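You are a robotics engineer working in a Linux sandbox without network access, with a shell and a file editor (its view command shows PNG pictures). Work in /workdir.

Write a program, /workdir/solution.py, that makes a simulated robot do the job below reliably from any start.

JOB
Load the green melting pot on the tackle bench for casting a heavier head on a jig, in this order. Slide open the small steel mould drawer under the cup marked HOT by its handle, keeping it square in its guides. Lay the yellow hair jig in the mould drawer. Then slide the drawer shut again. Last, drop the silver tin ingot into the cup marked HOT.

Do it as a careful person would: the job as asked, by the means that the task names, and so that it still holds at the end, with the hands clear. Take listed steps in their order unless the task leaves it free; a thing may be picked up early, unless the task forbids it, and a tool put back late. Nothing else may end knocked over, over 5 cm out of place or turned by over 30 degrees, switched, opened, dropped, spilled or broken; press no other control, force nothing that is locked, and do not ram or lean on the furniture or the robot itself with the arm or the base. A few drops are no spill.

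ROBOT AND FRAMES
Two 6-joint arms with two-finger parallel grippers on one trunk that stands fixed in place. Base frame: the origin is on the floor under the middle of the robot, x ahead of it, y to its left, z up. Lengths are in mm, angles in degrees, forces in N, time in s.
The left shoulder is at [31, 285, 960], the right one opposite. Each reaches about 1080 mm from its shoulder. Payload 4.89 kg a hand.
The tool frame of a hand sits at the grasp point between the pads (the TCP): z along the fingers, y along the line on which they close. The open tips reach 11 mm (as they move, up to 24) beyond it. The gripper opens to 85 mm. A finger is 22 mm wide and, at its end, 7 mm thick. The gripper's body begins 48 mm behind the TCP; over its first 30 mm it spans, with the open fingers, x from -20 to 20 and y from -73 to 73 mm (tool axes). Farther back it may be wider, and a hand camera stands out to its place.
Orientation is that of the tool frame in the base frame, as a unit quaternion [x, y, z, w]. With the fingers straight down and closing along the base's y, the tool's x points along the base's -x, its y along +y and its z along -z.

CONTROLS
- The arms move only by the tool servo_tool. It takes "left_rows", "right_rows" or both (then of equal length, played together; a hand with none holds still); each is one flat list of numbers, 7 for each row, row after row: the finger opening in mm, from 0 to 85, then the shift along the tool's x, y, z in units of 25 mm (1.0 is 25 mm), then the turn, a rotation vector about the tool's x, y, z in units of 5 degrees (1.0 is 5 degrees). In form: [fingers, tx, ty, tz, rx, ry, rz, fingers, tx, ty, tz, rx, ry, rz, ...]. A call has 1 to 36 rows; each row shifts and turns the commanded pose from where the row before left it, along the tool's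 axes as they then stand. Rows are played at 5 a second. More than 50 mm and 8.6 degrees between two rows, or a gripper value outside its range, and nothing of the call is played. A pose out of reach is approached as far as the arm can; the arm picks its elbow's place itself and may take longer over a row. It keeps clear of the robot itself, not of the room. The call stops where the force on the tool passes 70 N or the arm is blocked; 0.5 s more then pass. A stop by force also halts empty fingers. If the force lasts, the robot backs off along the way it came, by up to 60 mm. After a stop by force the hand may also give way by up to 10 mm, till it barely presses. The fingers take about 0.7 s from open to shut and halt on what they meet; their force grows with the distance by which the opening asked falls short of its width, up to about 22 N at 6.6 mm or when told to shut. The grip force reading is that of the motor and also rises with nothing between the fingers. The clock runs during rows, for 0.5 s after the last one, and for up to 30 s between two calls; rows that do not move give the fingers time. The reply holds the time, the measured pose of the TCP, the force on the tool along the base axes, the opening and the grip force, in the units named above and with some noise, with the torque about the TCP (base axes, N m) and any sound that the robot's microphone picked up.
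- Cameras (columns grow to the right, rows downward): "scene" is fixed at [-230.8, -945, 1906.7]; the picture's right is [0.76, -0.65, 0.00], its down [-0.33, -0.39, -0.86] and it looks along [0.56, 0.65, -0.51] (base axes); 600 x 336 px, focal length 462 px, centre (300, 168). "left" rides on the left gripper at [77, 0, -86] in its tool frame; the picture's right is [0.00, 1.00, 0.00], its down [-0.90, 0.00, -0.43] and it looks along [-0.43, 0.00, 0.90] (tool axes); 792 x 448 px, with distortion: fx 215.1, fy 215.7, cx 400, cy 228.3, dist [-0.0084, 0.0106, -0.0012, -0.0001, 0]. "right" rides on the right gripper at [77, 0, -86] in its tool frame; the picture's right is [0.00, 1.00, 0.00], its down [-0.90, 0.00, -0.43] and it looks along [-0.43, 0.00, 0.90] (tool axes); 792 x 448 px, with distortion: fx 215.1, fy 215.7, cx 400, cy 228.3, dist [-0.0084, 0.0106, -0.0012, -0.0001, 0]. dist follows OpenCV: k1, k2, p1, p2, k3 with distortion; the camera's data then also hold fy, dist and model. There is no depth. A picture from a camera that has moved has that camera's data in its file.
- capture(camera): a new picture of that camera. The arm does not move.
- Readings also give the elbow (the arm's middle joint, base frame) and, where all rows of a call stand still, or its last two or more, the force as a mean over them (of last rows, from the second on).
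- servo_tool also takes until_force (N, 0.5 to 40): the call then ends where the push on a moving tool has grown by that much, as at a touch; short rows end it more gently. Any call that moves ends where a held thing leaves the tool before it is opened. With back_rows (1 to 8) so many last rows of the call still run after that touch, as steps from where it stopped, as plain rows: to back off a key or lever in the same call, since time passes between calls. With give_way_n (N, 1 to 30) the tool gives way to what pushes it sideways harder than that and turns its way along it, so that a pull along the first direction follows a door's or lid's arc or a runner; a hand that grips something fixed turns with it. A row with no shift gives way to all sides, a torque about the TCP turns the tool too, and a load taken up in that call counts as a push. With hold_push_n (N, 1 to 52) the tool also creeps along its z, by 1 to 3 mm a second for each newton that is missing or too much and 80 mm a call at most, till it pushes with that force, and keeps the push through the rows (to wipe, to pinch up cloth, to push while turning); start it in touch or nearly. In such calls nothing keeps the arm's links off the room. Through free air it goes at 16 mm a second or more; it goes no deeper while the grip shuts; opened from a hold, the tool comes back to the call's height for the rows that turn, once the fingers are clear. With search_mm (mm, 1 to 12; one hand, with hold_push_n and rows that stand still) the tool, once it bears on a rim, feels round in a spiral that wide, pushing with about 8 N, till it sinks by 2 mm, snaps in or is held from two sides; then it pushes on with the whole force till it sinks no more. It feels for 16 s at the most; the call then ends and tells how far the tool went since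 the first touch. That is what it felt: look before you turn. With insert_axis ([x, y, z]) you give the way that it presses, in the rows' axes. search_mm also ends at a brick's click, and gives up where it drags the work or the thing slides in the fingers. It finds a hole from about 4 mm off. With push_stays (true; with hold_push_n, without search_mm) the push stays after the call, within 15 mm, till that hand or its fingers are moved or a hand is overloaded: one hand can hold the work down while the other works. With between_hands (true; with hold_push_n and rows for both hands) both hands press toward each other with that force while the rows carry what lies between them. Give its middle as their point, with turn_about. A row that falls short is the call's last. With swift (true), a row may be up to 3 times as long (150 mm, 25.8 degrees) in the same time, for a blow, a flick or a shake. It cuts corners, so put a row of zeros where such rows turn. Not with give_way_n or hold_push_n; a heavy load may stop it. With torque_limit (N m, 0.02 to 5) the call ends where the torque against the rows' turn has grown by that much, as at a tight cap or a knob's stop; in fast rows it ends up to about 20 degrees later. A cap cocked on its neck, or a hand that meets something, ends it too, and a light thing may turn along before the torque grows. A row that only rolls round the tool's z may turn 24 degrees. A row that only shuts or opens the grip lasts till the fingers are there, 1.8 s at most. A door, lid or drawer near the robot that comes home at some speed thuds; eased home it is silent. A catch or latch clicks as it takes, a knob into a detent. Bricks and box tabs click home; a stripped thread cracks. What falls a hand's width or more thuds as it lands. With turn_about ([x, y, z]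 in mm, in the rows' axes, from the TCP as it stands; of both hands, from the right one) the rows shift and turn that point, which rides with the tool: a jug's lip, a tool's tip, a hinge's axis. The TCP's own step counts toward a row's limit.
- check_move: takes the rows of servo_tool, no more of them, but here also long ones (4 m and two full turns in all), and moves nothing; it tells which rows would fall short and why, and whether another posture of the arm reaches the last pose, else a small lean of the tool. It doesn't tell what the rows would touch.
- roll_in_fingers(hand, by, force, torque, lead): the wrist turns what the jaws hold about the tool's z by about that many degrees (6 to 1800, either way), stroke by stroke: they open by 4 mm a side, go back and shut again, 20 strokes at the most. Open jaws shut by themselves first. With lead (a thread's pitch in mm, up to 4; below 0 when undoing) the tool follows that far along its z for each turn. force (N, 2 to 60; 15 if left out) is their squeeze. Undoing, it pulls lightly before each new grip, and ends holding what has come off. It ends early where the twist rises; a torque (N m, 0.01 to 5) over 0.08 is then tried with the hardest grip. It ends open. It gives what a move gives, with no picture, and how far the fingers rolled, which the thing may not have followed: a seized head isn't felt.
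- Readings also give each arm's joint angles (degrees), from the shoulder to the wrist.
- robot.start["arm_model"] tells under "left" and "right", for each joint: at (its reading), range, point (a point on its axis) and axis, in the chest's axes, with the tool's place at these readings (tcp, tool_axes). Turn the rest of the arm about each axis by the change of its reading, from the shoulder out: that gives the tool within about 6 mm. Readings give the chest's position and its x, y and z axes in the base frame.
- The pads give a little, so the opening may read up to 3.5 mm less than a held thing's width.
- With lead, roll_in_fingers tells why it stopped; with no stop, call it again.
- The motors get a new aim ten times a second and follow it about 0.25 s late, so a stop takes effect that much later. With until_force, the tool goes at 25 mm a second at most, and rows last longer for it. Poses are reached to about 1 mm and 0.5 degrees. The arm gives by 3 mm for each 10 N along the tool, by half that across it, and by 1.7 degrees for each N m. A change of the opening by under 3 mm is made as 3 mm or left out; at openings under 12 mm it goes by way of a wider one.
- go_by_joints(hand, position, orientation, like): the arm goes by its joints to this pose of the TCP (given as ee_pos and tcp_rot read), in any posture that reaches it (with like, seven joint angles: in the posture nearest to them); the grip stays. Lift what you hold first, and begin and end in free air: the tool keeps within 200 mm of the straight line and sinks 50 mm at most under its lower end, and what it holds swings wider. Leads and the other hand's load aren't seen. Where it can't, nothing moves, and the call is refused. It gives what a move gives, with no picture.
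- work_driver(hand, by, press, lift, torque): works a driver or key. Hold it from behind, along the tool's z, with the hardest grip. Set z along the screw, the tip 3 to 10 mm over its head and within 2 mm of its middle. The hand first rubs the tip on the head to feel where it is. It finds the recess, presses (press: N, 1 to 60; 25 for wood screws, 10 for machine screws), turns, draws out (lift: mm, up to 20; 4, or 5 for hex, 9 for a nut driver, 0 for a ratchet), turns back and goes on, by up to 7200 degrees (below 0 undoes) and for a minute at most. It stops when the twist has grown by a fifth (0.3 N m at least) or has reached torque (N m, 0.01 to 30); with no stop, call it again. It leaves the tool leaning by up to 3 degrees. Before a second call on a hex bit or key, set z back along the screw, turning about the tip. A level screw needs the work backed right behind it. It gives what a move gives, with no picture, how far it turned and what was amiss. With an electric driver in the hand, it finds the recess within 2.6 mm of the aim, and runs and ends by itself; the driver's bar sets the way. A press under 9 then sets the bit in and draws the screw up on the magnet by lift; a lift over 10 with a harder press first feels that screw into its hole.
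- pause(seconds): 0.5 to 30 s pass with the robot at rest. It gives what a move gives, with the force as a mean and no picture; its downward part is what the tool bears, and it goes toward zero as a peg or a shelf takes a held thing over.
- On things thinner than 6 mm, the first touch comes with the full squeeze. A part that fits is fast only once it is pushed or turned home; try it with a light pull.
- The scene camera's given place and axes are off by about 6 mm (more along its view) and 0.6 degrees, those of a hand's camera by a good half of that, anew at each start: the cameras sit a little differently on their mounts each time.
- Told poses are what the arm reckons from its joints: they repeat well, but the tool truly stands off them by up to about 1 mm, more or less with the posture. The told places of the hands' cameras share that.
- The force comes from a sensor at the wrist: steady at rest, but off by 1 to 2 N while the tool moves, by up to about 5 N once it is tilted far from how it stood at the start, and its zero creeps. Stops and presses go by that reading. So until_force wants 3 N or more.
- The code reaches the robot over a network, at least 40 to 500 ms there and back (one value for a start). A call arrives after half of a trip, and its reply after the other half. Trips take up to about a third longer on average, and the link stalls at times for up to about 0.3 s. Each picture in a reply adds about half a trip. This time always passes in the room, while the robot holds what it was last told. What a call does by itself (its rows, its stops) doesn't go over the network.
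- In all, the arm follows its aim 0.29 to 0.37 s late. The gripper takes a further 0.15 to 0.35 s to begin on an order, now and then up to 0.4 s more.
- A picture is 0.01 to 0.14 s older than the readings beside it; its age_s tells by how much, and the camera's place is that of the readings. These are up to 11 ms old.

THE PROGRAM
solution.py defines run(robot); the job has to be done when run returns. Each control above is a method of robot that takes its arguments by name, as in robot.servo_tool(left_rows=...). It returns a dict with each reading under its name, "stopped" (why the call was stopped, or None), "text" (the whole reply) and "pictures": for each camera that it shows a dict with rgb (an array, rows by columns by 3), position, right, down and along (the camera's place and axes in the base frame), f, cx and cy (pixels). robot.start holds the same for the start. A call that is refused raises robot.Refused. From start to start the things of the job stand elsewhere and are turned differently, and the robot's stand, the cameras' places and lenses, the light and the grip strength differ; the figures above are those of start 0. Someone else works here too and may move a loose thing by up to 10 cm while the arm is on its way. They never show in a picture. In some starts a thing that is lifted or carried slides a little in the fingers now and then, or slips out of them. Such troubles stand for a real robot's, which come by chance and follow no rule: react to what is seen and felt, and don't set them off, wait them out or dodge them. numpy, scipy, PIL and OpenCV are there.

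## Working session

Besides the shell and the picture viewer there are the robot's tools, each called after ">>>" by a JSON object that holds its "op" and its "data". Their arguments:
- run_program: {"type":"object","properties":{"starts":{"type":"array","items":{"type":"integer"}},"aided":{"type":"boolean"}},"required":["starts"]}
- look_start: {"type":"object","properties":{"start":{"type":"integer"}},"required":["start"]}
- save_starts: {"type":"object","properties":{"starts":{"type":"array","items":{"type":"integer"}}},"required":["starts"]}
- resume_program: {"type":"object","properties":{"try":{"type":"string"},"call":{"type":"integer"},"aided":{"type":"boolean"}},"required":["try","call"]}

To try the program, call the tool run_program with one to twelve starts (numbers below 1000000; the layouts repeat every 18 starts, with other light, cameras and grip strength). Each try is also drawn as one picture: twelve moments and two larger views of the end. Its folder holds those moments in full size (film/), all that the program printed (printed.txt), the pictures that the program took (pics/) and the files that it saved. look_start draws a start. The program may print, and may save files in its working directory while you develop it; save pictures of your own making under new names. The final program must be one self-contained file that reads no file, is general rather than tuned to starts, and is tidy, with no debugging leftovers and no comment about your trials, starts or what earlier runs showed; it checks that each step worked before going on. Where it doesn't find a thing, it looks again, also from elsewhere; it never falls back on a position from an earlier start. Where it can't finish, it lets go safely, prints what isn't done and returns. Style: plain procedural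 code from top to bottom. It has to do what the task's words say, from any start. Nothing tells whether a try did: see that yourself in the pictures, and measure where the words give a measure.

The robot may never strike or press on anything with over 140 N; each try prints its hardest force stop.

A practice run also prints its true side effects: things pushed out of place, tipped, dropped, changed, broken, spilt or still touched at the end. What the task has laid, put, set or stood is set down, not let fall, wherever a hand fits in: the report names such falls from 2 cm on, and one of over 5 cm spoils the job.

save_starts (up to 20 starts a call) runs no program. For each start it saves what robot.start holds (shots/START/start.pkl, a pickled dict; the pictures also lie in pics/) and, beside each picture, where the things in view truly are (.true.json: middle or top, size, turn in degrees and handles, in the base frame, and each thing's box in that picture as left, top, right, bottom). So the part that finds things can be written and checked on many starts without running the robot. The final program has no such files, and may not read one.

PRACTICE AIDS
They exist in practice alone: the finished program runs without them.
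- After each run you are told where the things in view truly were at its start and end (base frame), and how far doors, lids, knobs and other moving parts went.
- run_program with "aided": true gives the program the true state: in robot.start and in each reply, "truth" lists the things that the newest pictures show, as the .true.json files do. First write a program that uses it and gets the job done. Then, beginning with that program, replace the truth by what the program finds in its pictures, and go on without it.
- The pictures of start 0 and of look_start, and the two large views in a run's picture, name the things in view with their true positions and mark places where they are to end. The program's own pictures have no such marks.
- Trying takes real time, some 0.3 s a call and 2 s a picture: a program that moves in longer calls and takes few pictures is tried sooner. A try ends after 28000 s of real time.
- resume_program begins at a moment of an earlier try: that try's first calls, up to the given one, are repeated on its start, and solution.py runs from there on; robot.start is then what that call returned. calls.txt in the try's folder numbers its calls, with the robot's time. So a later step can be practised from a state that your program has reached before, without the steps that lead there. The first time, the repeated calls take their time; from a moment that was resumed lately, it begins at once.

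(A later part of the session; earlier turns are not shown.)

```bash
cd /workdir/dev; cat p2_plan.py
```

```text
# ---------------------------------------------------------------------------------------------
# Reach and clearance. The robot and the loose things are sets of balls, (x, y, z, radius) each.
# ---------------------------------------------------------------------------------------------

def tip_reach(gap):
    """How far the finger tips stand beyond the TCP at this opening."""
    return np.sqrt(57.5 ** 2 - (gap / 2 - 5.7) ** 2) - 33.0


@lru_cache
def hand_balls(gap):
    """The balls of a gripper in its tool frame: those of the two pads, and all the others."""
    half, tip = gap / 2, tip_reach(gap)
    joint, corner = np.array([half + 8, tip - 43]), np.array([half + 24, tip - 48])
    knuckle = np.array([56 + 0.07 * gap, -61 - 0.24 * gap])
    pads, body = [], []
    for side in (-1, 1):
        pads += [(x, side * (half + 3.5), tip - back, 3.5) for x in (-7.5, 0, 7.5) for back in (3.5, 12, 22, 33)]
        pads += [(x, side * (half + 7), tip - back, 5) for x in (-3, 3) for back in (11, 21, 31)]
        for start, end, count, x, radius in [(joint, corner, 3, 6, 8), (corner, knuckle, 5, 4, 8),
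                                             (knuckle, (30, -84), 3, 4, 9), (joint, (13, -75), 4, 13.5, 6)]:
            body += [(way * x, side * y, z, radius) for y, z in np.linspace(start, end, count) for way in (-1, 1)]
        body += [(0, side * 14, -68, 21), (0, side * 20, -88, 21), (81, side * 10, -97, 21),
                 (-44, side * 10, -92, 16), (-44, side * 10, -108, 16)]
    body += [(45, 0, -118, 8), (60, 0, -110, 8)]
    body += [(28 * np.cos(a), 28 * np.sin(a), -110, 11) for a in np.arange(8) * np.pi / 4]
    body += [(0, 0, z, 40) for z in range(-130, -280, -20)]
    return np.array(pads), np.array(body)


def thing_balls(name, pose):
    long, wide, high = THINGS[name].size
    radius = high / 2
    grid = product(np.linspace(-1, 1, 5) * (long / 2 - radius), np.linspace(-1, 1, 3) * (wide / 2 - radius), [0])
    centres = carry(pose, list(grid))
    return np.column_stack([centres, np.full(len(centres), radius + 1)])


def arm_layout(job, hand, poses):
    """For tool poses: whether the arm reaches them with ease, the wrist's roll, and the arm's balls."""
    side = SIDE[hand]
    tool = job.pot @ poses
    along, shoulder = tool[:, :3, 2], np.array([60.0, 420.0 * side, 960.0])
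    wrist = tool[:, :3, 3] - TOOL_LENGTH * along
    x, y, _ = (wrist - shoulder).T
    heading = np.arctan2(y, x) + side * np.arcsin(np.minimum(WRIST_OFFSET / np.hypot(x, y), 1))
    ahead = np.stack([np.cos(heading), np.sin(heading), 0 * heading], 1)
    inward = side * np.cross(ahead, (0, 0, 1))
    link = side * np.cross(inward, along)
    link_size = length(link)
    link /= link_size[:, None]
    bend = wrist - WRIST_LINK * link
    forearm_end = bend - WRIST_OFFSET * inward
    out, up = np.sum((forearm_end - shoulder) * ahead, 1), forearm_end[:, 2] - shoulder[2]
    cosine = (out ** 2 + up ** 2 - UPPER_ARM ** 2 - FOREARM ** 2) / (2 * UPPER_ARM * FOREARM)
    flex = np.arccos(np.clip(cosine, -1, 1))
    rise = np.arctan2(out, up) - np.arctan2(FOREARM * np.sin(flex), UPPER_ARM + FOREARM * np.cos(flex))
    elbow = shoulder + UPPER_ARM * (np.sin(rise)[:, None] * ahead + np.cos(rise)[:, None] * (0, 0, 1))
    tool_x = tool[:, :3, 0]
    roll = np.degrees(np.arctan2(np.sum(np.cross(tool_x, link) * along, 1), -np.sum(link * tool_x, 1)))
    reached = ((flex > np.radians(16)) & (flex < np.radians(142)) & (np.abs(roll) < 165)
               & (link_size > 0.4) & (np.hypot(x, y) > 200))
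    links = [(wrist, bend - 20 * link, 4, 50), (bend + 20 * inward, forearm_end - 20 * inward, 5, 50),
             (forearm_end, elbow, 9, 55), (elbow, elbow + 150 * inward, 3, 70)]
    centres = np.concatenate([np.linspace(start, end, count, axis=1) for start, end, count, _ in links], 1)
    radii = np.concatenate([[radius] * count for _, _, count, radius in links])
    return reached, roll, carry(np.linalg.inv(job.pot), centres), radii


def box_distance(points, boxes):
    limits = np.array(boxes, np.float32)
    beyond = [np.maximum(limits[:, 2 * k, None] - points[:, k], points[:, k] - limits[:, 2 * k + 1, None])
              for k in range(3)]
    outside = np.sqrt(sum(np.maximum(part, 0) ** 2 for part in beyond))
    return np.where(outside > 0, outside, np.maximum.reduce(beyond)).min(0)


def rod_distance(points, rod):
    start, axis = np.array(rod[0], float), np.subtract(rod[1], rod[0])
    share = np.clip((points - start) @ axis / (axis @ axis), 0, 1)
    return length(points - start - share[:, None] * axis) - rod[2]


def ball_distance(points, balls):
    return (cdist(balls[:, :3], points) - balls[:, 3:]).min(0)


def room_distance(points, travel, handle=True):
    """How far the points are from the pot and the furniture, with the drawer that far open."""
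    in_drawer = points + (travel, 0, 0)
    off_wall = np.abs(length(points[:, :2] - CUP_CENTRE) - (CUP_INSIDE + CUP_OUTSIDE) / 2)
    parts = [box_distance(points, FIXED_BOXES), box_distance(in_drawer, [DRAWER_FRONT] + TRAY_WALLS),
             np.hypot(off_wall, np.maximum(points[:, 2] - CUP_RIM + 2, 0)) - (CUP_OUTSIDE - CUP_INSIDE) / 2]
    parts += [rod_distance(points, rod) for rod in LEVER_RODS]
    parts += [rod_distance(in_drawer, rod) for rod in HANDLE_RODS[0 if handle else 1:]]
    return np.min(parts, 0)


def clearance(job, hand, poses, gap, load=None, touching=None, travel=None):
    """The least room round the arm, its hand and its load over these poses; -inf if out of reach.

    `touching` names the thing or handle that is meant to lie between the pads. Pads and load may
    come down to the bench.
    """
    poses = np.array(poses)
    reached, roll, arm, arm_radii = arm_layout(job, hand, poses)
    if not reached.all() or np.any(np.abs(np.diff(roll)) > 90):
        return -np.inf
    low, body = hand_balls(round(gap))
    if load is not None:
        low = np.vstack([low, thing_balls(load.name, load.in_tool)])
    points = np.concatenate([carry(poses, low[:, :3]), carry(poses, body[:, :3]), arm], 1).reshape(-1, 3)
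    radii = np.concatenate([low[:, 3], body[:, 3], arm_radii])
    may_sink = np.tile(10.0 * (np.arange(len(radii)) < len(low)), len(poses))
    room = np.minimum(room_distance(points, job.travel if travel is None else travel, touching != "handle"),
                      points[:, 2] + may_sink)
    others = [thing_balls(name, pose) for name, pose in job.things.items() if name != touching]
    if job.hand == hand:
        idle = tool_pose(job, other_hand(hand))
        _, _, idle_arm, idle_radii = arm_layout(job, other_hand(hand), idle[None])
        others += [np.column_stack([idle_arm[0], idle_radii]),
                   np.column_stack([carry(idle, [(0, 0, -70), (0, 0, -170)]), (110, 70)])]
    if others:
        room = np.minimum(room, ball_distance(points, np.vstack(others)))
    return float((room - np.tile(radii, len(poses))).min())


def other_hand(hand):
    return "right" if hand == "left" else "left"


def tool_pose(job, hand):
    """The pose that a hand was last sent to, in the pot's frame."""
    return np.linalg.inv(job.pot) @ job.aim[hand]


def straight_way(job, hand, start, end, step, step_angle):
    """Evenly spaced poses after start up to end; the wrist rolls the way that its range allows."""
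    change = start[:3, :3].T @ end[:3, :3]
    swing = np.cross((0, 0, 1), change[:, 2])
    swing *= np.arctan2(length(swing), change[2, 2]) / max(length(swing), 1e-9)
    twist = yaw_of(Rotation.from_rotvec(swing).as_matrix().T @ change)
    roll = arm_layout(job, hand, np.array([start, end]))[1]
    twist += 360 * round((roll[1] - roll[0] - twist) / 360)
    angle = np.hypot(np.degrees(length(swing)), twist)
    count = int(np.ceil(max(apart(start, end)[0] / step, angle / step_angle, 1)))
    shares = np.arange(1, count + 1)[:, None] / count
    poses = np.tile(np.eye(4), (count, 1, 1))
    poses[:, :3, 3] = start[:3, 3] + shares * (end[:3, 3] - start[:3, 3])
    turns = Rotation.from_rotvec(shares * swing) * Rotation.from_rotvec(shares * (0, 0, twist), degrees=True)
    poses[:, :3, :3] = start[:3, :3] @ turns.as_matrix()
    return list(poses)


def best_option(options, room_of, least, enough, weight):
    """Of (cost, option) pairs, the one that is cheapest once a want of room is added to its cost."""
    best, best_cost = None, np.inf
    for cost, option in sorted(options, key=lambda pair: pair[0]):
        if cost >= best_cost:
            break
        room = room_of(option)
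        cost += weight * max(enough - room, 0)
        if room >= least and cost < best_cost:
            best, best_cost = option, cost
    return best, best_cost


def plan_route(job, hand, goal, gap):
    """The corners of a short way through free air to the goal, or None."""
    start = tool_pose(job, hand)

    def raised(pose, height):
        return shifted(pose, (0, 0, max(height - pose[2, 3], 0)))

    routes = [[goal]]
    for height in (70, 110, 160, 220, 270, 330):
        over_start, over_goal = raised(start, height), raised(goal, height)
        routes += [[over_start, goal], [over_goal, goal], [over_start, over_goal, goal]]
        for x, y in [(-70, 0), (-150, 0), (-70, 160), (-100, -130)]:
            before, after = (pose_at((x, y, height), end[:3, :3]) for end in (start, goal))
            routes += [[before, goal], [after, goal], [before, after, goal], [before, over_goal, goal]]

    def room_of(route):
        legs = zip([start] + route, route)
        return clearance(job, hand, [p for a, b in legs for p in straight_way(job, hand, a, b, 12, 5)], gap, job.load)

    def cost_of(route):
        return sum(apart(a, b)[0] + 20 for a, b in zip([start] + route, route))

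    at_ends = min(max(clearance(job, hand, [end], gap, job.load), 0) for end in (start, goal))
    options = [(cost_of(route), route) for route in routes]
    return best_option(options, room_of, min(at_ends - 3, 6), min(at_ends, 25), 30)[0]


def approach_poses(pose, distance):
    return [drawn_back(pose, back) for back in np.linspace(0, distance, 7)]


def effort(job, hand, pose):
    """A small cost for the turn that a hand needs to get to this pose."""
    roll = arm_layout(job, hand, np.array([tool_pose(job, hand), pose]))[1]
    return 0.01 * abs(roll[1] - roll[0]) + 0.01 * abs(roll[1])


def arm_heading(job, hand, point):
    """The direction from the shoulder to a point, in the pot's frame."""
    shoulder = carry(np.linalg.inv(job.pot), [(60, 420 * SIDE[hand], 960)])[0]
    return np.degrees(np.arctan2(point[1] - shoulder[1], point[0] - shoulder[0]))


def plan_handle(job, hand):
    """The grip on the shut drawer's handle that is clear over the whole travel, and its cost."""
    options = []
    for lean, twist in product((25, 30, 35, 45, 55), (90, -90)):
        axes = tool_axes(twist, lean)
        pose = drawn_back(pose_at((0, 0, HANDLE_HEIGHT), axes), 11)
        options.append((0.2 * abs(lean - 30) + (twist < 0), pose))

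    def room_of(pose):
        return min(clearance(job, hand, approach_poses(shifted(pose, (-travel, 0, 0)), 70), HANDLE_GAP,
                             touching="handle", travel=travel) for travel in np.linspace(0, DRAWER_TRAVEL, 5))

    return best_option(options, room_of, 2, 5, 2)


def grip_pose(name, lies, way):
    """The tool pose that brings the finger tips just over the ground, to either side of a thing."""
    thing = THINGS[name]
    heading = yaw_of(lies) + way.skew + 90 * way.lengthwise
    point = carry(lies, [(0, way.slide, 0) if way.lengthwise else (thing.grip_at + way.slide, 0, 0)])[0]
    tips_height = 2.0 + 11 * abs(np.sin(np.radians(way.lean)))
    beyond = (tips_height - thing.size[2] / 2) / np.cos(np.radians(way.lean))
    return drawn_back(pose_at(point, tool_axes(heading + way.twist, way.lean, heading)), tip_reach(way.across) + beyond)


def load_after(name, lies, way):
    """The thing as it will sit in the hand, once the pads have squared it up and centred it."""
    in_tool = np.linalg.inv(grip_pose(name, lies, way)) @ lies
    grip_point = (0, way.slide, 0) if way.lengthwise else (THINGS[name].grip_at + way.slide, 0, 0)
    squared = pose_at(grip_point, turn("z", way.skew)) @ pose_at(np.negative(grip_point))
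    return SimpleNamespace(name=name, in_tool=in_tool @ squared, width=way.across)


def plan_grip(job, hand, name, plain, travel=None):
    """A way to grip a loose thing with room for the hand, and its cost. A plain one is square across it."""
    thing, lies = THINGS[name], job.things[name]
    leans = (0, 10, -10, 20, -20, 30, -30)
    if plain:
        choices = product([False], leans, thing.slides[:3], [0])
    else:
        leans += (45, -45, 55, -55)
        choices = [*product([False], leans, thing.slides, (0, 10, -10, 20, -20)),
                   *product([True], leans, (0, 6, -6), (0, 10, -10))]
    efforts = {twist: effort(job, hand, pose_at(lies[:3, 3], tool_axes(yaw_of(lies) + twist)))
               for twist in (0, 90, 180, 270)}
    options = []
    for (lengthwise, lean, slide, skew), twist, spare in product(choices, (0, 180), (18, 10)):
        across = thing.size[0 if lengthwise else 1]
        way = SimpleNamespace(lengthwise=lengthwise, lean=lean, slide=slide, skew=skew, twist=twist,
                              across=across, gap=min(across + 0.4 * abs(skew) + spare, WIDE_OPEN))
        cost = 0.15 * abs(lean) + 0.4 * (abs(slide) + abs(skew) + 18 - spare) + 10 * lengthwise
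        options.append((cost + efforts[twist + 90 * lengthwise], way))

    def room_of(way):
        pose = grip_pose(name, lies, way)
        room = clearance(job, hand, [pose], way.gap, touching=name, travel=travel)
        for gap, back in [(way.gap, HOVER), (way.across, 45)]:
            if room > 0:
                room = min(room, clearance(job, hand, approach_poses(pose, back), gap, touching=name, travel=travel))
        if room > 0:
            balls = thing_balls(name, load_after(name, lies, way).in_tool)
            lifted = carry(np.array(approach_poses(pose, 45)[1:]), balls[:, :3]).reshape(-1, 3)
            if room_distance(lifted, job.travel if travel is None else travel).min() < balls[0, 3] - 3:
                return 0
        return room

    return best_option(options, room_of, 4 if plain else 1.5, 7, 3)


def plan_lay(job, hand, load, places):
    """The tool pose that lays the load on one of the (cost, point) places, and its cost."""
    options = []
    lean_in_hand = np.degrees(np.arctan2(load.in_tool[0, 2], -load.in_tool[2, 2]))
    for (cost, point), twist, lean in product(places, range(0, 360, 30), (0, 10, 20)):
        axes = tool_axes(twist, lean, arm_heading(job, hand, point)) @ turn("y", lean_in_hand)
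        pose = pose_at(point - axes @ load.in_tool[:3, 3], axes)
        lowest = min(np.min(carry(pose, balls[:, :3])[:, 2] - balls[:, 3] + spare) for balls, spare in
                     [(thing_balls(load.name, load.in_tool), 1), (hand_balls(round(load.width))[0], 0)])
        pose = shifted(pose, (0, 0, point[2] - lowest))
        options.append((cost + 0.5 * lean + effort(job, hand, pose), pose))

    def room_of(pose):
        return clearance(job, hand, approach_poses(pose, 70), min(load.width + 16, WIDE_OPEN), load)

    return best_option(options, room_of, 3, 10, 2)


def tray_places(travel):
    return [(0.2 * np.hypot(x, y), np.array([TRAY_MIDDLE - travel + x, y, TRAY_FLOOR]))
            for x, y in product((0, -10, -20), (0, -10, 10))]


def plan_drop(job, hand, load):
    """The tool pose that holds the load as deep in the cup as the hand can go, and its cost."""
    heading = arm_heading(job, hand, CUP_CENTRE)
    leans = [(0, 0)] + list(product((10, 20, 30, 40, 50), (heading, heading + 25, heading - 25)))
    options = []
    for (lean, toward), twist, depth in product(leans, range(0, 360, 15), (30, 24, 18, 12, 6, 0, -8, -16)):
        axes = tool_axes(twist, lean, toward)
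        pose = pose_at((*CUP_CENTRE, CUP_RIM - depth) - axes @ load.in_tool[:3, 3], axes)
        options.append((0.5 * (30 - depth) + 0.15 * lean, pose))
    reached = arm_layout(job, hand, np.array([pose for _, pose in options]))[0]
    options = [(cost + effort(job, hand, pose), pose) for (cost, pose), ok in zip(options, reached) if ok]

    def room_of(pose):
        return clearance(job, hand, approach_poses(pose, 70), load.width + 10, load)

    return best_option(options, room_of, 3, 7, 4)


def plan_look(job, hand, point, distance, facings=range(0, 360, 30), leans=(0, 15, 30)):
    """A pose from which the hand's camera has a free view of the point from that far away."""
    ahead = CAMERA_PLACE + distance * np.array([-np.sin(np.radians(12)), 0, np.cos(np.radians(12))])
    options = []
    for facing, lean in product(facings, leans):
        for heading in {facing, arm_heading(job, hand, point)} if lean else [facing]:
            axes = tool_axes(facing, lean, heading)
            pose = pose_at(point - axes @ ahead, axes)
            options.append((0.1 * abs(lean - leans[0]) + (heading != facing) + effort(job, hand, pose), pose))
    around = point + np.array([(0, 0, 0), (20, 0, 0), (-20, 0, 0), (0, 20, 0), (0, -20, 0)])
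    around = around[room_distance(around, job.travel) > 2]

    def room_of(pose):
        in_view = line_is_free(job, around, carry(pose, [CAMERA_PLACE])[0])
        return min(clearance(job, hand, [pose], WIDE_OPEN), 30) - 18 * np.sum(~in_view) / max(len(around), 1)

    return best_option(options, room_of, 15, 30, 1)[0]


def usual_load(name):
    """A thing as it lies between the pads after a plain grip from above."""
    thing = THINGS[name]
    _, wide, high = thing.size
    in_tool = pose_at((thing.grip_at, 0, tip_reach(wide) + 2 - high / 2), FINGERS_DOWN)
    return SimpleNamespace(name=name, in_tool=in_tool, width=wide)
```

```bash
cd /workdir/dev; cat p3_see.py p4_fit.py
```

```text
# ---------------------------------------------------------------------------------------------
# Pictures
# ---------------------------------------------------------------------------------------------

def make_view(camera, picture, gap):
    """A picture with its lens, its told pose in the base frame and the part that the fingers hide."""
    axes = Rotation.from_matrix(np.column_stack([picture[key] for key in ("right", "down", "along")]))
    view = SimpleNamespace(
        camera=camera, rgb=picture["rgb"].astype(np.float32), told=pose_at(picture["position"], axes.as_matrix()),
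        focal=np.array([picture["f"], picture.get("fy", picture["f"])]),
        centre=np.array([picture["cx"], picture["cy"]]) - 0.5, dist=np.array(picture.get("dist", np.zeros(5)), float))
    view.covered, view.sightings = np.zeros(view.rgb.shape[:2], np.uint8), {}
    if camera in SIDE:
        balls = np.vstack(hand_balls(round(gap)))
        balls = balls[balls[:, 2] > -90]
        pixels, depths = project(view, camera_in_tool(), balls[:, :3])
        for pixel, depth, radius in zip(pixels, depths, balls[:, 3]):
            if depth > 25:
                cv2.circle(view.covered, tuple(int(p) for p in pixel), int(view.focal[0] * (radius + 3) / depth), 1, -1)
    return view


def camera_in_tool():
    return pose_at(CAMERA_PLACE, turn("y", -CAMERA_TILT) @ turn("z", 90))


def nudge(numbers):
    """The pose for a shift and a rotation vector in degrees."""
    return pose_at(numbers[:3], Rotation.from_rotvec(numbers[3:], degrees=True).as_matrix())


def camera_pose(job, view):
    """Where the camera stood in the pot's frame, with the error of its mount taken out."""
    return np.linalg.inv(job.pot) @ view.told @ nudge(job.mount[view.camera])


def project(view, camera, points):
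    """The pixels and the depths of points, for a camera pose given in the points' frame."""
    local = (np.asarray(points, float) - camera[:3, 3]) @ camera[:3, :3]
    x, y = np.moveaxis(np.clip(local[..., :2] / np.maximum(local[..., 2:], 1e-6), -3, 3), -1, 0)
    k1, k2, p1, p2, k3 = view.dist
    r2 = x * x + y * y
    gain = 1 + r2 * (k1 + r2 * (k2 + r2 * k3))
    bent = np.stack([x * gain + 2 * p1 * x * y + p2 * (r2 + 2 * x * x),
                     y * gain + 2 * p2 * x * y + p1 * (r2 + 2 * y * y)], -1)
    return view.centre + view.focal * bent, local[..., 2]


def sight_line(view, camera, pixel):
    """The unit direction in which a pixel looks."""
    lens = np.array([[view.focal[0], 0, view.centre[0]], [0, view.focal[1], view.centre[1]], [0, 0, 1]])
    direction = camera[:3, :3] @ (*cv2.undistortPoints(np.array([[pixel]], float), lens, view.dist)[0, 0], 1)
    return direction / length(direction)


def sample(image, pixels, outside=0.0):
    """The image at a two-dimensional array of pixel places."""
    return cv2.remap(image, pixels.astype(np.float32), None, cv2.INTER_LINEAR, borderValue=(outside,) * 3)


def line_is_free(job, points, eye):
    """Whether nothing of the pot or the furniture stands between each point and the eye."""
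    distance = length(eye - points)
    direction = (eye - points) / distance[:, None]
    gone, free = np.full(len(points), 4.0), np.ones(len(points), bool)
    going = np.arange(len(points))
    while len(going):
        room = room_distance(points[going] + gone[going, None] * direction[going], job.travel)
        free[going] = room > 0
        gone[going] += np.maximum(room, 3)
        going = going[(room > 0) & (gone[going] < distance[going])]
    return free


def in_sight(job, view, points):
    camera = camera_pose(job, view)
    pixels, depths = project(view, camera, points)
    shown = (depths > 20) & (sample(view.covered.astype(np.float32), pixels[None], 1.0)[0] == 0)
    shown[shown] = line_is_free(job, points[shown], camera[:3, 3])
    return shown


def ramp(values, zero, one):
    return np.clip((values - zero) / (one - zero), 0, 1)


# ---------------------------------------------------------------------------------------------
# Finding the pot
# ---------------------------------------------------------------------------------------------

def colour_maps(view):
    """How much each pixel looks like the pot's paint, its display, its HOT label and bare wood."""
    red, green, blue = np.moveaxis(cv2.GaussianBlur(view.rgb, (0, 0), 1.2) + 4, -1, 0)
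    maps = {"paint": ramp(green / red, 0.8, 0.95) * ramp(green / blue, 1.1, 1.25),
            "display": ramp(green - red, 15, 70) * ramp(green - blue, 10, 40) * ramp(blue / red, 0.8, 1.0),
            "label": ramp(green / red, 0.62, 0.48) * ramp(blue / green, 0.7, 0.85),
            "wood": ramp(green / red, 0.78, 0.66) * ramp(blue / green, 0.75, 0.6)}
    return {name: cv2.GaussianBlur(image * (1 - view.covered), (0, 0), 2) for name, image in maps.items()}


def colour_marks():
    """Patches of the pot and the bench: colour, weight, outward normal and points."""
    def patch(xs, ys, zs):
        return np.array(list(product(xs, ys, zs)), float)

    depth = np.linspace(45, 180, 5)
    return [("paint", 1.0, (0, 0, 1), patch(depth, (-155, -120, -85), [150])),
            ("paint", 0.5, (-1, 0, 0), patch([30], (-155, -85), (12, 35, 58))),
            ("paint", 0.5, (0, -1, 0), patch(depth, [-165], (90, 130))),
            ("paint", 0.5, (0, 1, 0), patch(depth, [75], (15, 40, 60))),
            ("paint", 0.5, (0, 0, 1), patch((42, 52), (-60, -40, 40, 60), [74])),
            ("display", 1.5, (-1, 0, 0), patch([30], np.linspace(-145, -95, 5), [DISPLAY[2]])),
            ("label", 1.5, (-1, 0, 0), patch(LABEL[:1], (-14, 0, 14), LABEL[2:])),
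            ("wood", 1.0, (0, 0, 1), patch((-15, -50), np.linspace(-170, 80, 6), [0]))]


def pot_pose(numbers):
    return pose_at(numbers[:3], turn("z", numbers[3]))


def likeness(views, maps, marks, pot):
    """How well the pictures bear out a pose of the pot."""
    score = 0.0
    for view, colours in zip(views, maps):
        camera = np.linalg.inv(pot) @ view.told
        for colour, weight, normal, points in marks:
            toward = camera[:3, 3] - points[0]
            facing = ramp(toward @ normal / length(toward), 0.0, 0.2)
            score += weight * facing * sample(colours[colour], project(view, camera, points)[0][None]).mean()
    return score


def display_places(views, maps):
    """The points at which the sight lines to green lights in two pictures meet."""
    lines = []
    for view, colours in zip(views, maps):
        glow = cv2.GaussianBlur(colours["display"], (0, 0), 4)
        rows, columns = np.nonzero((glow == cv2.dilate(glow, np.ones((25, 25)))) & (glow > 0.03))
        for k in np.argsort(-glow[rows, columns])[:4]:
            lines.append((view.told[:3, 3], sight_line(view, view.told, (columns[k], rows[k]))))
    places = []
    for (eye_a, way_a), (eye_b, way_b) in combinations(lines, 2):
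        far_a, far_b = np.linalg.lstsq(np.column_stack([way_a, -way_b]), eye_b - eye_a, rcond=None)[0]
        on_a, on_b = eye_a + far_a * way_a, eye_b + far_b * way_b
        place = (on_a + on_b) / 2
        if min(far_a, far_b) > 100 and length(on_a - on_b) < 45 and length(place - (0, 0, 960)) < 1400:
            if all(length(place - other) > 15 for other in places):
                places.append(place)
    return places


def rough_pot(views):
    """The pot's pose to a centimetre or two, or None where the pictures do not show it."""
    maps, marks = [colour_maps(view) for view in views], colour_marks()
    guesses = [np.append(place - turn("z", yaw) @ DISPLAY, yaw)
               for place in display_places(views, maps) for yaw in range(-180, 180, 10)]
    if not guesses:
        return None

    def unlikeness(numbers):
        return -likeness(views, maps, marks, pot_pose(numbers))

    fits = [minimize(unlikeness, guess, method="Nelder-Mead",
                     options={"initial_simplex": guess + np.vstack([np.zeros(4), np.diag([15, 15, 15, 5])]),
                              "xatol": 0.5, "fatol": 0.01})
            for guess in sorted(guesses, key=unlikeness)[:3]]
    best = min(fits, key=lambda fit: fit.fun)
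    return pot_pose(best.x) if -best.fun > 5 else None


def edge_samples(start, end):
    start, end = np.array(start, float), np.array(end, float)
    count = int(length(end - start) / 8) + 1
    return start + (np.arange(count)[:, None] + 0.5) / count * (end - start), (end - start) / length(end - start)


def box_outline(box, rounding, eye):
    """The edges that bound a box as seen from the eye, each with the way into the box."""
    limits, axes = np.reshape(box, (3, 2)).astype(float), np.eye(3)
    edges = []
    for along, side_a, side_b in product(range(3), (0, 1), (0, 1)):
        a, b = (along + 1) % 3, (along + 2) % 3
        corner = axes[a] * limits[a, side_a] + axes[b] * limits[b, side_b]
        normals = np.array([axes[a] * (2 * side_a - 1), axes[b] * (2 * side_b - 1)])
        if np.prod(normals @ (eye - corner)) < 0:
            outward = np.cross(axes[along], eye - corner)
            outward *= np.sign(outward @ normals.sum(0)) / length(outward)
            corner += rounding * (outward - normals.sum(0))
            ends = [corner + axes[along] * limit for limit in limits[along] + (6, -6)]
            edges.append((*ends, -normals.sum(0)))
    return edges


def panel_outline(middle, wide, high, eye):
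    """The edges of a flat panel that faces the front, if the eye is well before it."""
    if middle[0] - eye[0] < 0.4 * length(eye - middle):
        return []
    half_y, half_z = np.array([0, wide / 2, 0]), np.array([0, 0, high / 2])
    return [(middle + side * out - 0.9 * run, middle + side * out + 0.9 * run, -side * out)
            for out, run in [(half_y, half_z), (half_z, half_y)] for side in (-1, 1)]


def pot_edges(eye):
    """Edges of the pot as (start, end, inward, colour weights that give more on the inward side)."""
    greener, brighter = np.array([-1.0, 1.0, 0.0]), np.array([0.2, 0.3, 0.2])
    edges = [(*edge, greener) for edge in box_outline(CONTROL_BOX, CONTROL_BOX_ROUNDING, eye)]
    edges += [(*edge, greener) for edge in box_outline(HOUSING, 0, eye)]
    edges += [(*edge, greener) for edge in panel_outline(DISPLAY, *DISPLAY_SIZE, eye)]
    edges += [(*edge, -greener) for edge in panel_outline(LABEL, *LABEL_SIZE, eye)]
    if eye[2] > CUP_RIM + 60:
        ways = [np.array([np.cos(a), np.sin(a), 0]) for a in np.linspace(0, 2 * np.pi, 49)]
        for way, following in zip(ways, ways[1:]):
            edges.append(((*CUP_CENTRE, CUP_RIM) + CUP_INSIDE * way, (*CUP_CENTRE, CUP_RIM) + CUP_INSIDE * following,
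                          way, brighter))
    return edges


def match_edges(job, view, edges, reach):
    """Points on the edges, their normals in the picture and the pixels at which they are seen."""
    camera = camera_pose(job, view)
    rows = [(point, run, inward / length(inward), colour) for start, end, inward, colour in edges
            for points, run in [edge_samples(start, end)] for point in points]
    points, runs, inwards, colours = (np.array(column) for column in zip(*rows))
    pixels = project(view, camera, points)[0]
    tangents = project(view, camera, points + runs)[0] - pixels
    tangents /= np.maximum(length(tangents), 1e-9)[:, None]
    normals = tangents[:, ::-1] * (1, -1)
    normals *= np.sign(np.sum(normals * (project(view, camera, points + inwards)[0] - pixels), 1))[:, None]
    offsets = np.arange(-reach - 2, reach + 2.1, 0.5)
    across = pixels[:, None] + offsets[:, None] * normals[:, None]
    profiles = sum(sample(view.rgb, across + k * tangents[:, None]) for k in (-2, -1, 0, 1, 2)) / 5
    slopes = gaussian_filter1d(np.einsum("ijk,ik->ij", profiles, colours), 1.6, order=1)[:, 3:-3] * 2
    offsets = offsets[3:-3]
    peaks = np.argmax((slopes * np.exp(-0.5 * (offsets / reach) ** 2))[:, 1:-1], 1) + 1
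    before, at, after = (slopes[np.arange(len(peaks)), peaks + k] for k in (-1, 0, 1))
    moved = offsets[peaks] + 0.25 * np.clip((after - before) / np.maximum(2 * at - before - after, 1e-6), -2, 2)
    shown = in_sight(job, view, points)
    good = shown & (at > 3.5) & (2 * at > before + after)
    return points[good], normals[good], (pixels + moved[:, None] * normals)[good], shown.sum()


def fit_pot(job, views, reaches):
    """Set the pot's pose and the cameras' mounts so that the pot's edges fall on those in the pictures.

    Gives the share of the edge points in sight that were found where they belong.
    """
    hands = sorted({view.camera for view in views})
    for reach in reaches:
        matches = [match_edges(job, view, pot_edges(camera_pose(job, view)[:3, 3]), reach) for view in views]
        first_pot = job.pot

        def misses(numbers):
            job.pot = first_pot @ pot_pose(numbers[:4])
            job.mount.update(zip(hands, numbers[4:].reshape(-1, 6)))
            return np.concatenate([np.sum((project(view, camera_pose(job, view), points)[0] - seen) * normals, 1)
                                   for view, (points, normals, seen, _) in zip(views, matches)])

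        def residuals(numbers):
            off, scale = misses(numbers), reach / 4
            mounts = numbers[4:].reshape(-1, 6) / MOUNT_ERROR
            return np.concatenate([np.sign(off) * scale * np.sqrt(np.log1p((off / scale) ** 2)),
                                   mounts.ravel(), numbers[:4] / 50])

        start = np.concatenate([np.zeros(4)] + [job.mount[hand] for hand in hands])
        off = misses(least_squares(residuals, start, max_nfev=15).x)
    return np.sum(np.abs(off) < 1.5) / max(sum(match[3] for match in matches), 100)
```

```bash
cd /workdir/dev; cat p5_spot.py
```

```text
# ---------------------------------------------------------------------------------------------
# Finding the loose things, by the step in colour all round their outline
# ---------------------------------------------------------------------------------------------

def grounds(job, name):
    """Where a thing may lie: the area, its height, and the colour weights that set the thing off."""
    if name == "ingot":
        return [(BENCH, 0.0, BLUER)]
    tray = ((TRAY_WALLS[0][0] - round(job.travel), HOUSING[0], -52, 52), TRAY_FLOOR, WARMER)
    return [(BENCH, 0.0, YELLOWER)] + [tray] * int(job.travel > 40)


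def rim_of(half_outline):
    """Evenly spaced points round an outline, and the outward normal at each."""
    corners = np.vstack([half_outline, half_outline[-2::-1] * (1, -1)])
    run = np.append(0, np.cumsum(length(np.diff(corners, axis=0))))
    shares = (np.arange(28) + 0.5) / 28
    before, points, after = (np.column_stack([np.interp((shares + k) % 1 * run[-1], run, c) for c in corners.T])
                             for k in (-0.015, 0, 0.015))
    return points, (after - before)[:, ::-1] * (1, -1) / length(after - before)[:, None]


def probes(rim, places, inside, outside, skirt=(0, 0)):
    """For each (x, y, yaw) place, points inside the rim and their partners outside it.

    The skirt is the shift at which the foot of the thing's sides is seen; partners lie beyond that.
    """
    places = np.atleast_2d(places)
    angles = np.radians(places[:, 2])
    turns = np.stack([np.cos(angles), np.sin(angles), -np.sin(angles), np.cos(angles)], 1).reshape(-1, 2, 2)
    points, normals = rim[0] @ turns + places[:, None, :2], rim[1] @ turns
    beyond = outside + np.maximum(normals @ skirt, 0)
    return np.array([points - inside * normals, points + beyond[..., None] * normals])


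def tones_of(view, weights):
    tones = np.log(view.rgb + 6) @ np.array(weights, np.float32)
    tones[view.covered > 0] = np.nan
    return tones


def tone_map(job, view, area, height, weights):
    """A picture's tones on a level plane, a pixel for each mm from the area's corner on; NaN where unseen."""
    camera = camera_pose(job, view)
    x, y = np.meshgrid(np.arange(area[0], area[1]), np.arange(area[2], area[3]))
    points = np.dstack([x, y, np.full(x.shape, height)])
    pixels, depths = project(view, camera, points)
    pixels[(depths < 30) | (length(points - camera[:3, 3]) > min(2.2 * (camera[2, 3] - height), 560))] = -10
    return cv2.GaussianBlur(sample(tones_of(view, weights), pixels, np.nan), (5, 5), 1.3)


def likely_places(tones, rim, border):
    """The (x, y, yaw) in a tone map at which an outline roughly fits, the best first."""
    def seen_at(offset):
        x, y = border + np.round(offset).astype(int)
        return tones[y:y + len(tones) - 2 * border:3, x:x + tones.shape[1] - 2 * border:3]

    yaws = np.arange(0, 180, 10)
    scores = np.array([np.mean([np.fmin(np.fmax(seen_at(inner) - seen_at(outer), 0), 1)
                                for inner, outer in zip(*probes(rim, (0, 0, yaw), 3.5, 7)[:, 0])], 0) for yaw in yaws])
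    best = cv2.GaussianBlur(scores.max(0), (3, 3), 0.7)
    rows, columns = np.nonzero((best == cv2.dilate(best, np.ones((7, 7)))) & (best > 0.3))
    places = np.column_stack([border + 3 * columns, border + 3 * rows, yaws[scores[:, rows, columns].argmax(0)]])
    return places[np.argsort(-best[rows, columns])][:30]


def places_round(place, along, across, yaws):
    steps = np.array(list(product(along, across, yaws)), float)
    return place + steps @ turn("z", place[2]).T


def match_look(job, view, look, ground):
    """The (score, (x, y, yaw)) at which a look fits a ground. A clear step on all four sides scores 1."""
    (outline, height, depth), (area, floor, weights) = look, ground
    rim, border, eye = rim_of(outline), 50, camera_pose(job, view)[:3, 3]
    corner = np.array([area[0] - border, area[2] - border, 0])
    tones = tone_map(job, view, np.add(area, (-border, border, -border, border)), floor + height, weights)
    sides = np.argmax(rim[1] @ [(1, 0, -1, 0), (0, 1, 0, -1)], 1)

    def steps(places, inside, outside):
        skirt = (eye - corner - places[0])[:2] * depth / (eye[2] - floor)
        pairs = probes(rim, places, inside, outside, skirt)
        tone = sample(tones, pairs.reshape(-1, len(sides), 2), np.nan).reshape(pairs.shape[:3])
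        return tone[0] - tone[1], pairs

    def shown(place):
        """Which pairs of probes have nothing before them, and only the ground behind them."""
        (step,), pairs = steps(place[None], 3.5, 6)
        points = np.insert(pairs.reshape(-1, 2) + corner[:2], 2, floor + height, 1)
        behind = points + (points - eye) * height / (eye[2] - floor - height)
        free = (box_distance(behind, [(*area, floor - 1, floor + 1)]) < 0) & in_sight(job, view, behind)
        return free.reshape(2, -1).all(0) & np.isfinite(step)

    matches = []
    for place in islice((place for place in likely_places(tones, rim, border) if shown(place).mean() > 0.25), 4):
        for gaps, *ranges in [((3.5, 6), range(-36, 37, 3), (-3, 0, 3), range(-10, 11, 5)),
                              ((2, 2.5), range(-6, 7), range(-4, 5), [*range(-6, 7, 2), *range(174, 187, 2)])]:
            tried = places_round(place, *ranges)
            place = tried[np.argmax(np.tanh(np.fmax(steps(tried, *gaps)[0], 0) / 1.5).sum(1))]
        used = shown(place)
        clear = np.where(used, np.clip(steps(place[None], 3.5, 6)[0][0], 0, 1), 0.6)
        by_side = [clear[sides == side].mean() for side in range(4)]
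        score = (np.mean(by_side) + min(by_side)) / 2 * ramp(used.mean(), 0.0, 0.45)
        matches.append((score, place + corner))
    return matches


def sightings(job, view, name):
    """The (score, pose) of each place at which a picture may show a thing."""
    if name not in view.sightings:
        half_height = THINGS[name].size[2] / 2
        view.sightings[name] = [(score, pose_at((x, y, ground[1] + half_height), turn("z", yaw)))
                                for ground in grounds(job, name) for look in LOOKS[name]
                                for score, (x, y, yaw) in match_look(job, view, look, ground) if score > 0.55]
    return view.sightings[name]


def same_place(first, second):
    distance, angle = apart(first, second)
    return distance < 8 and min(angle, 180 - angle) < 15


def spot(job, name, views):
    """Note where the pictures show a thing. A faint match must agree with another, or with what was known."""
    found = [(score, pose, view) for view in views for score, pose in sightings(job, view, name)]
    known = job.things.get(name)
    for score, pose, view in sorted(found, key=lambda entry: -entry[0]):
        unmoved = known is not None and same_place(pose, known)
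        if unmoved or score > 0.8 or any(same_place(pose, other) for _, other, by in found if by is not view):
            turned = unmoved and apart(pose, known)[1] > 90
            job.things[name] = pose @ pose_at((0, 0, 0), turn("z", 180 * turned))
            return True
    return False


def bright_area_in_cup(job, view):
    """How many square mm of something bright a picture shows low in the black cup."""
    grid = np.array(list(product(range(-48, 49, 2), repeat=2)), float)
    points = np.insert(grid[length(grid) < 48] + CUP_CENTRE, 2, CUP_FLOOR + 16, 1)
    camera = camera_pose(job, view)
    in_mouth = points + (camera[:3, 3] - points) * (CUP_RIM - points[0, 2]) / (camera[2, 3] - points[0, 2])
    points = points[(length(in_mouth[:, :2] - CUP_CENTRE) < CUP_INSIDE - 5) & in_sight(job, view, points)]
    if len(points) < 500:
        return 0
    tones = sample(tones_of(view, BRIGHTER), project(view, camera, points)[0][None], np.nan)
    return 4 * np.sum(tones > np.nanpercentile(tones, 25) + 1.3)


def seen_travel(job, view):
    """How far the drawer stands open, by the foremost edge of steel against the wood; None if none shows."""
    camera, tones = camera_pose(job, view), cv2.GaussianBlur(tones_of(view, BLUER), (3, 3), 0.8)
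    travels = np.arange(-8, DRAWER_TRAVEL + 8, 0.5)
    x, y = np.meshgrid(DRAWER_FRONT[0] - travels, np.linspace(-56, 56, 29))
    edge = np.dstack([x, y, np.where(camera[0, 3] < x, *DRAWER_FRONT[4:])])

    def step(gap):
        steel, wood = (sample(tones, project(view, camera, edge + (side * gap, 0, 0))[0], np.nan) for side in (1, -1))
        return np.percentile(np.nan_to_num(steel - wood), 40, axis=0)

    clear = np.nonzero(np.minimum(step(4), step(7)) > 0.6)[0]
    if not len(clear):
        return None
    near = np.abs(travels - travels[clear[-1]] + 4) <= 4
    return travels[near][np.argmax(step(1.5)[near])]
```

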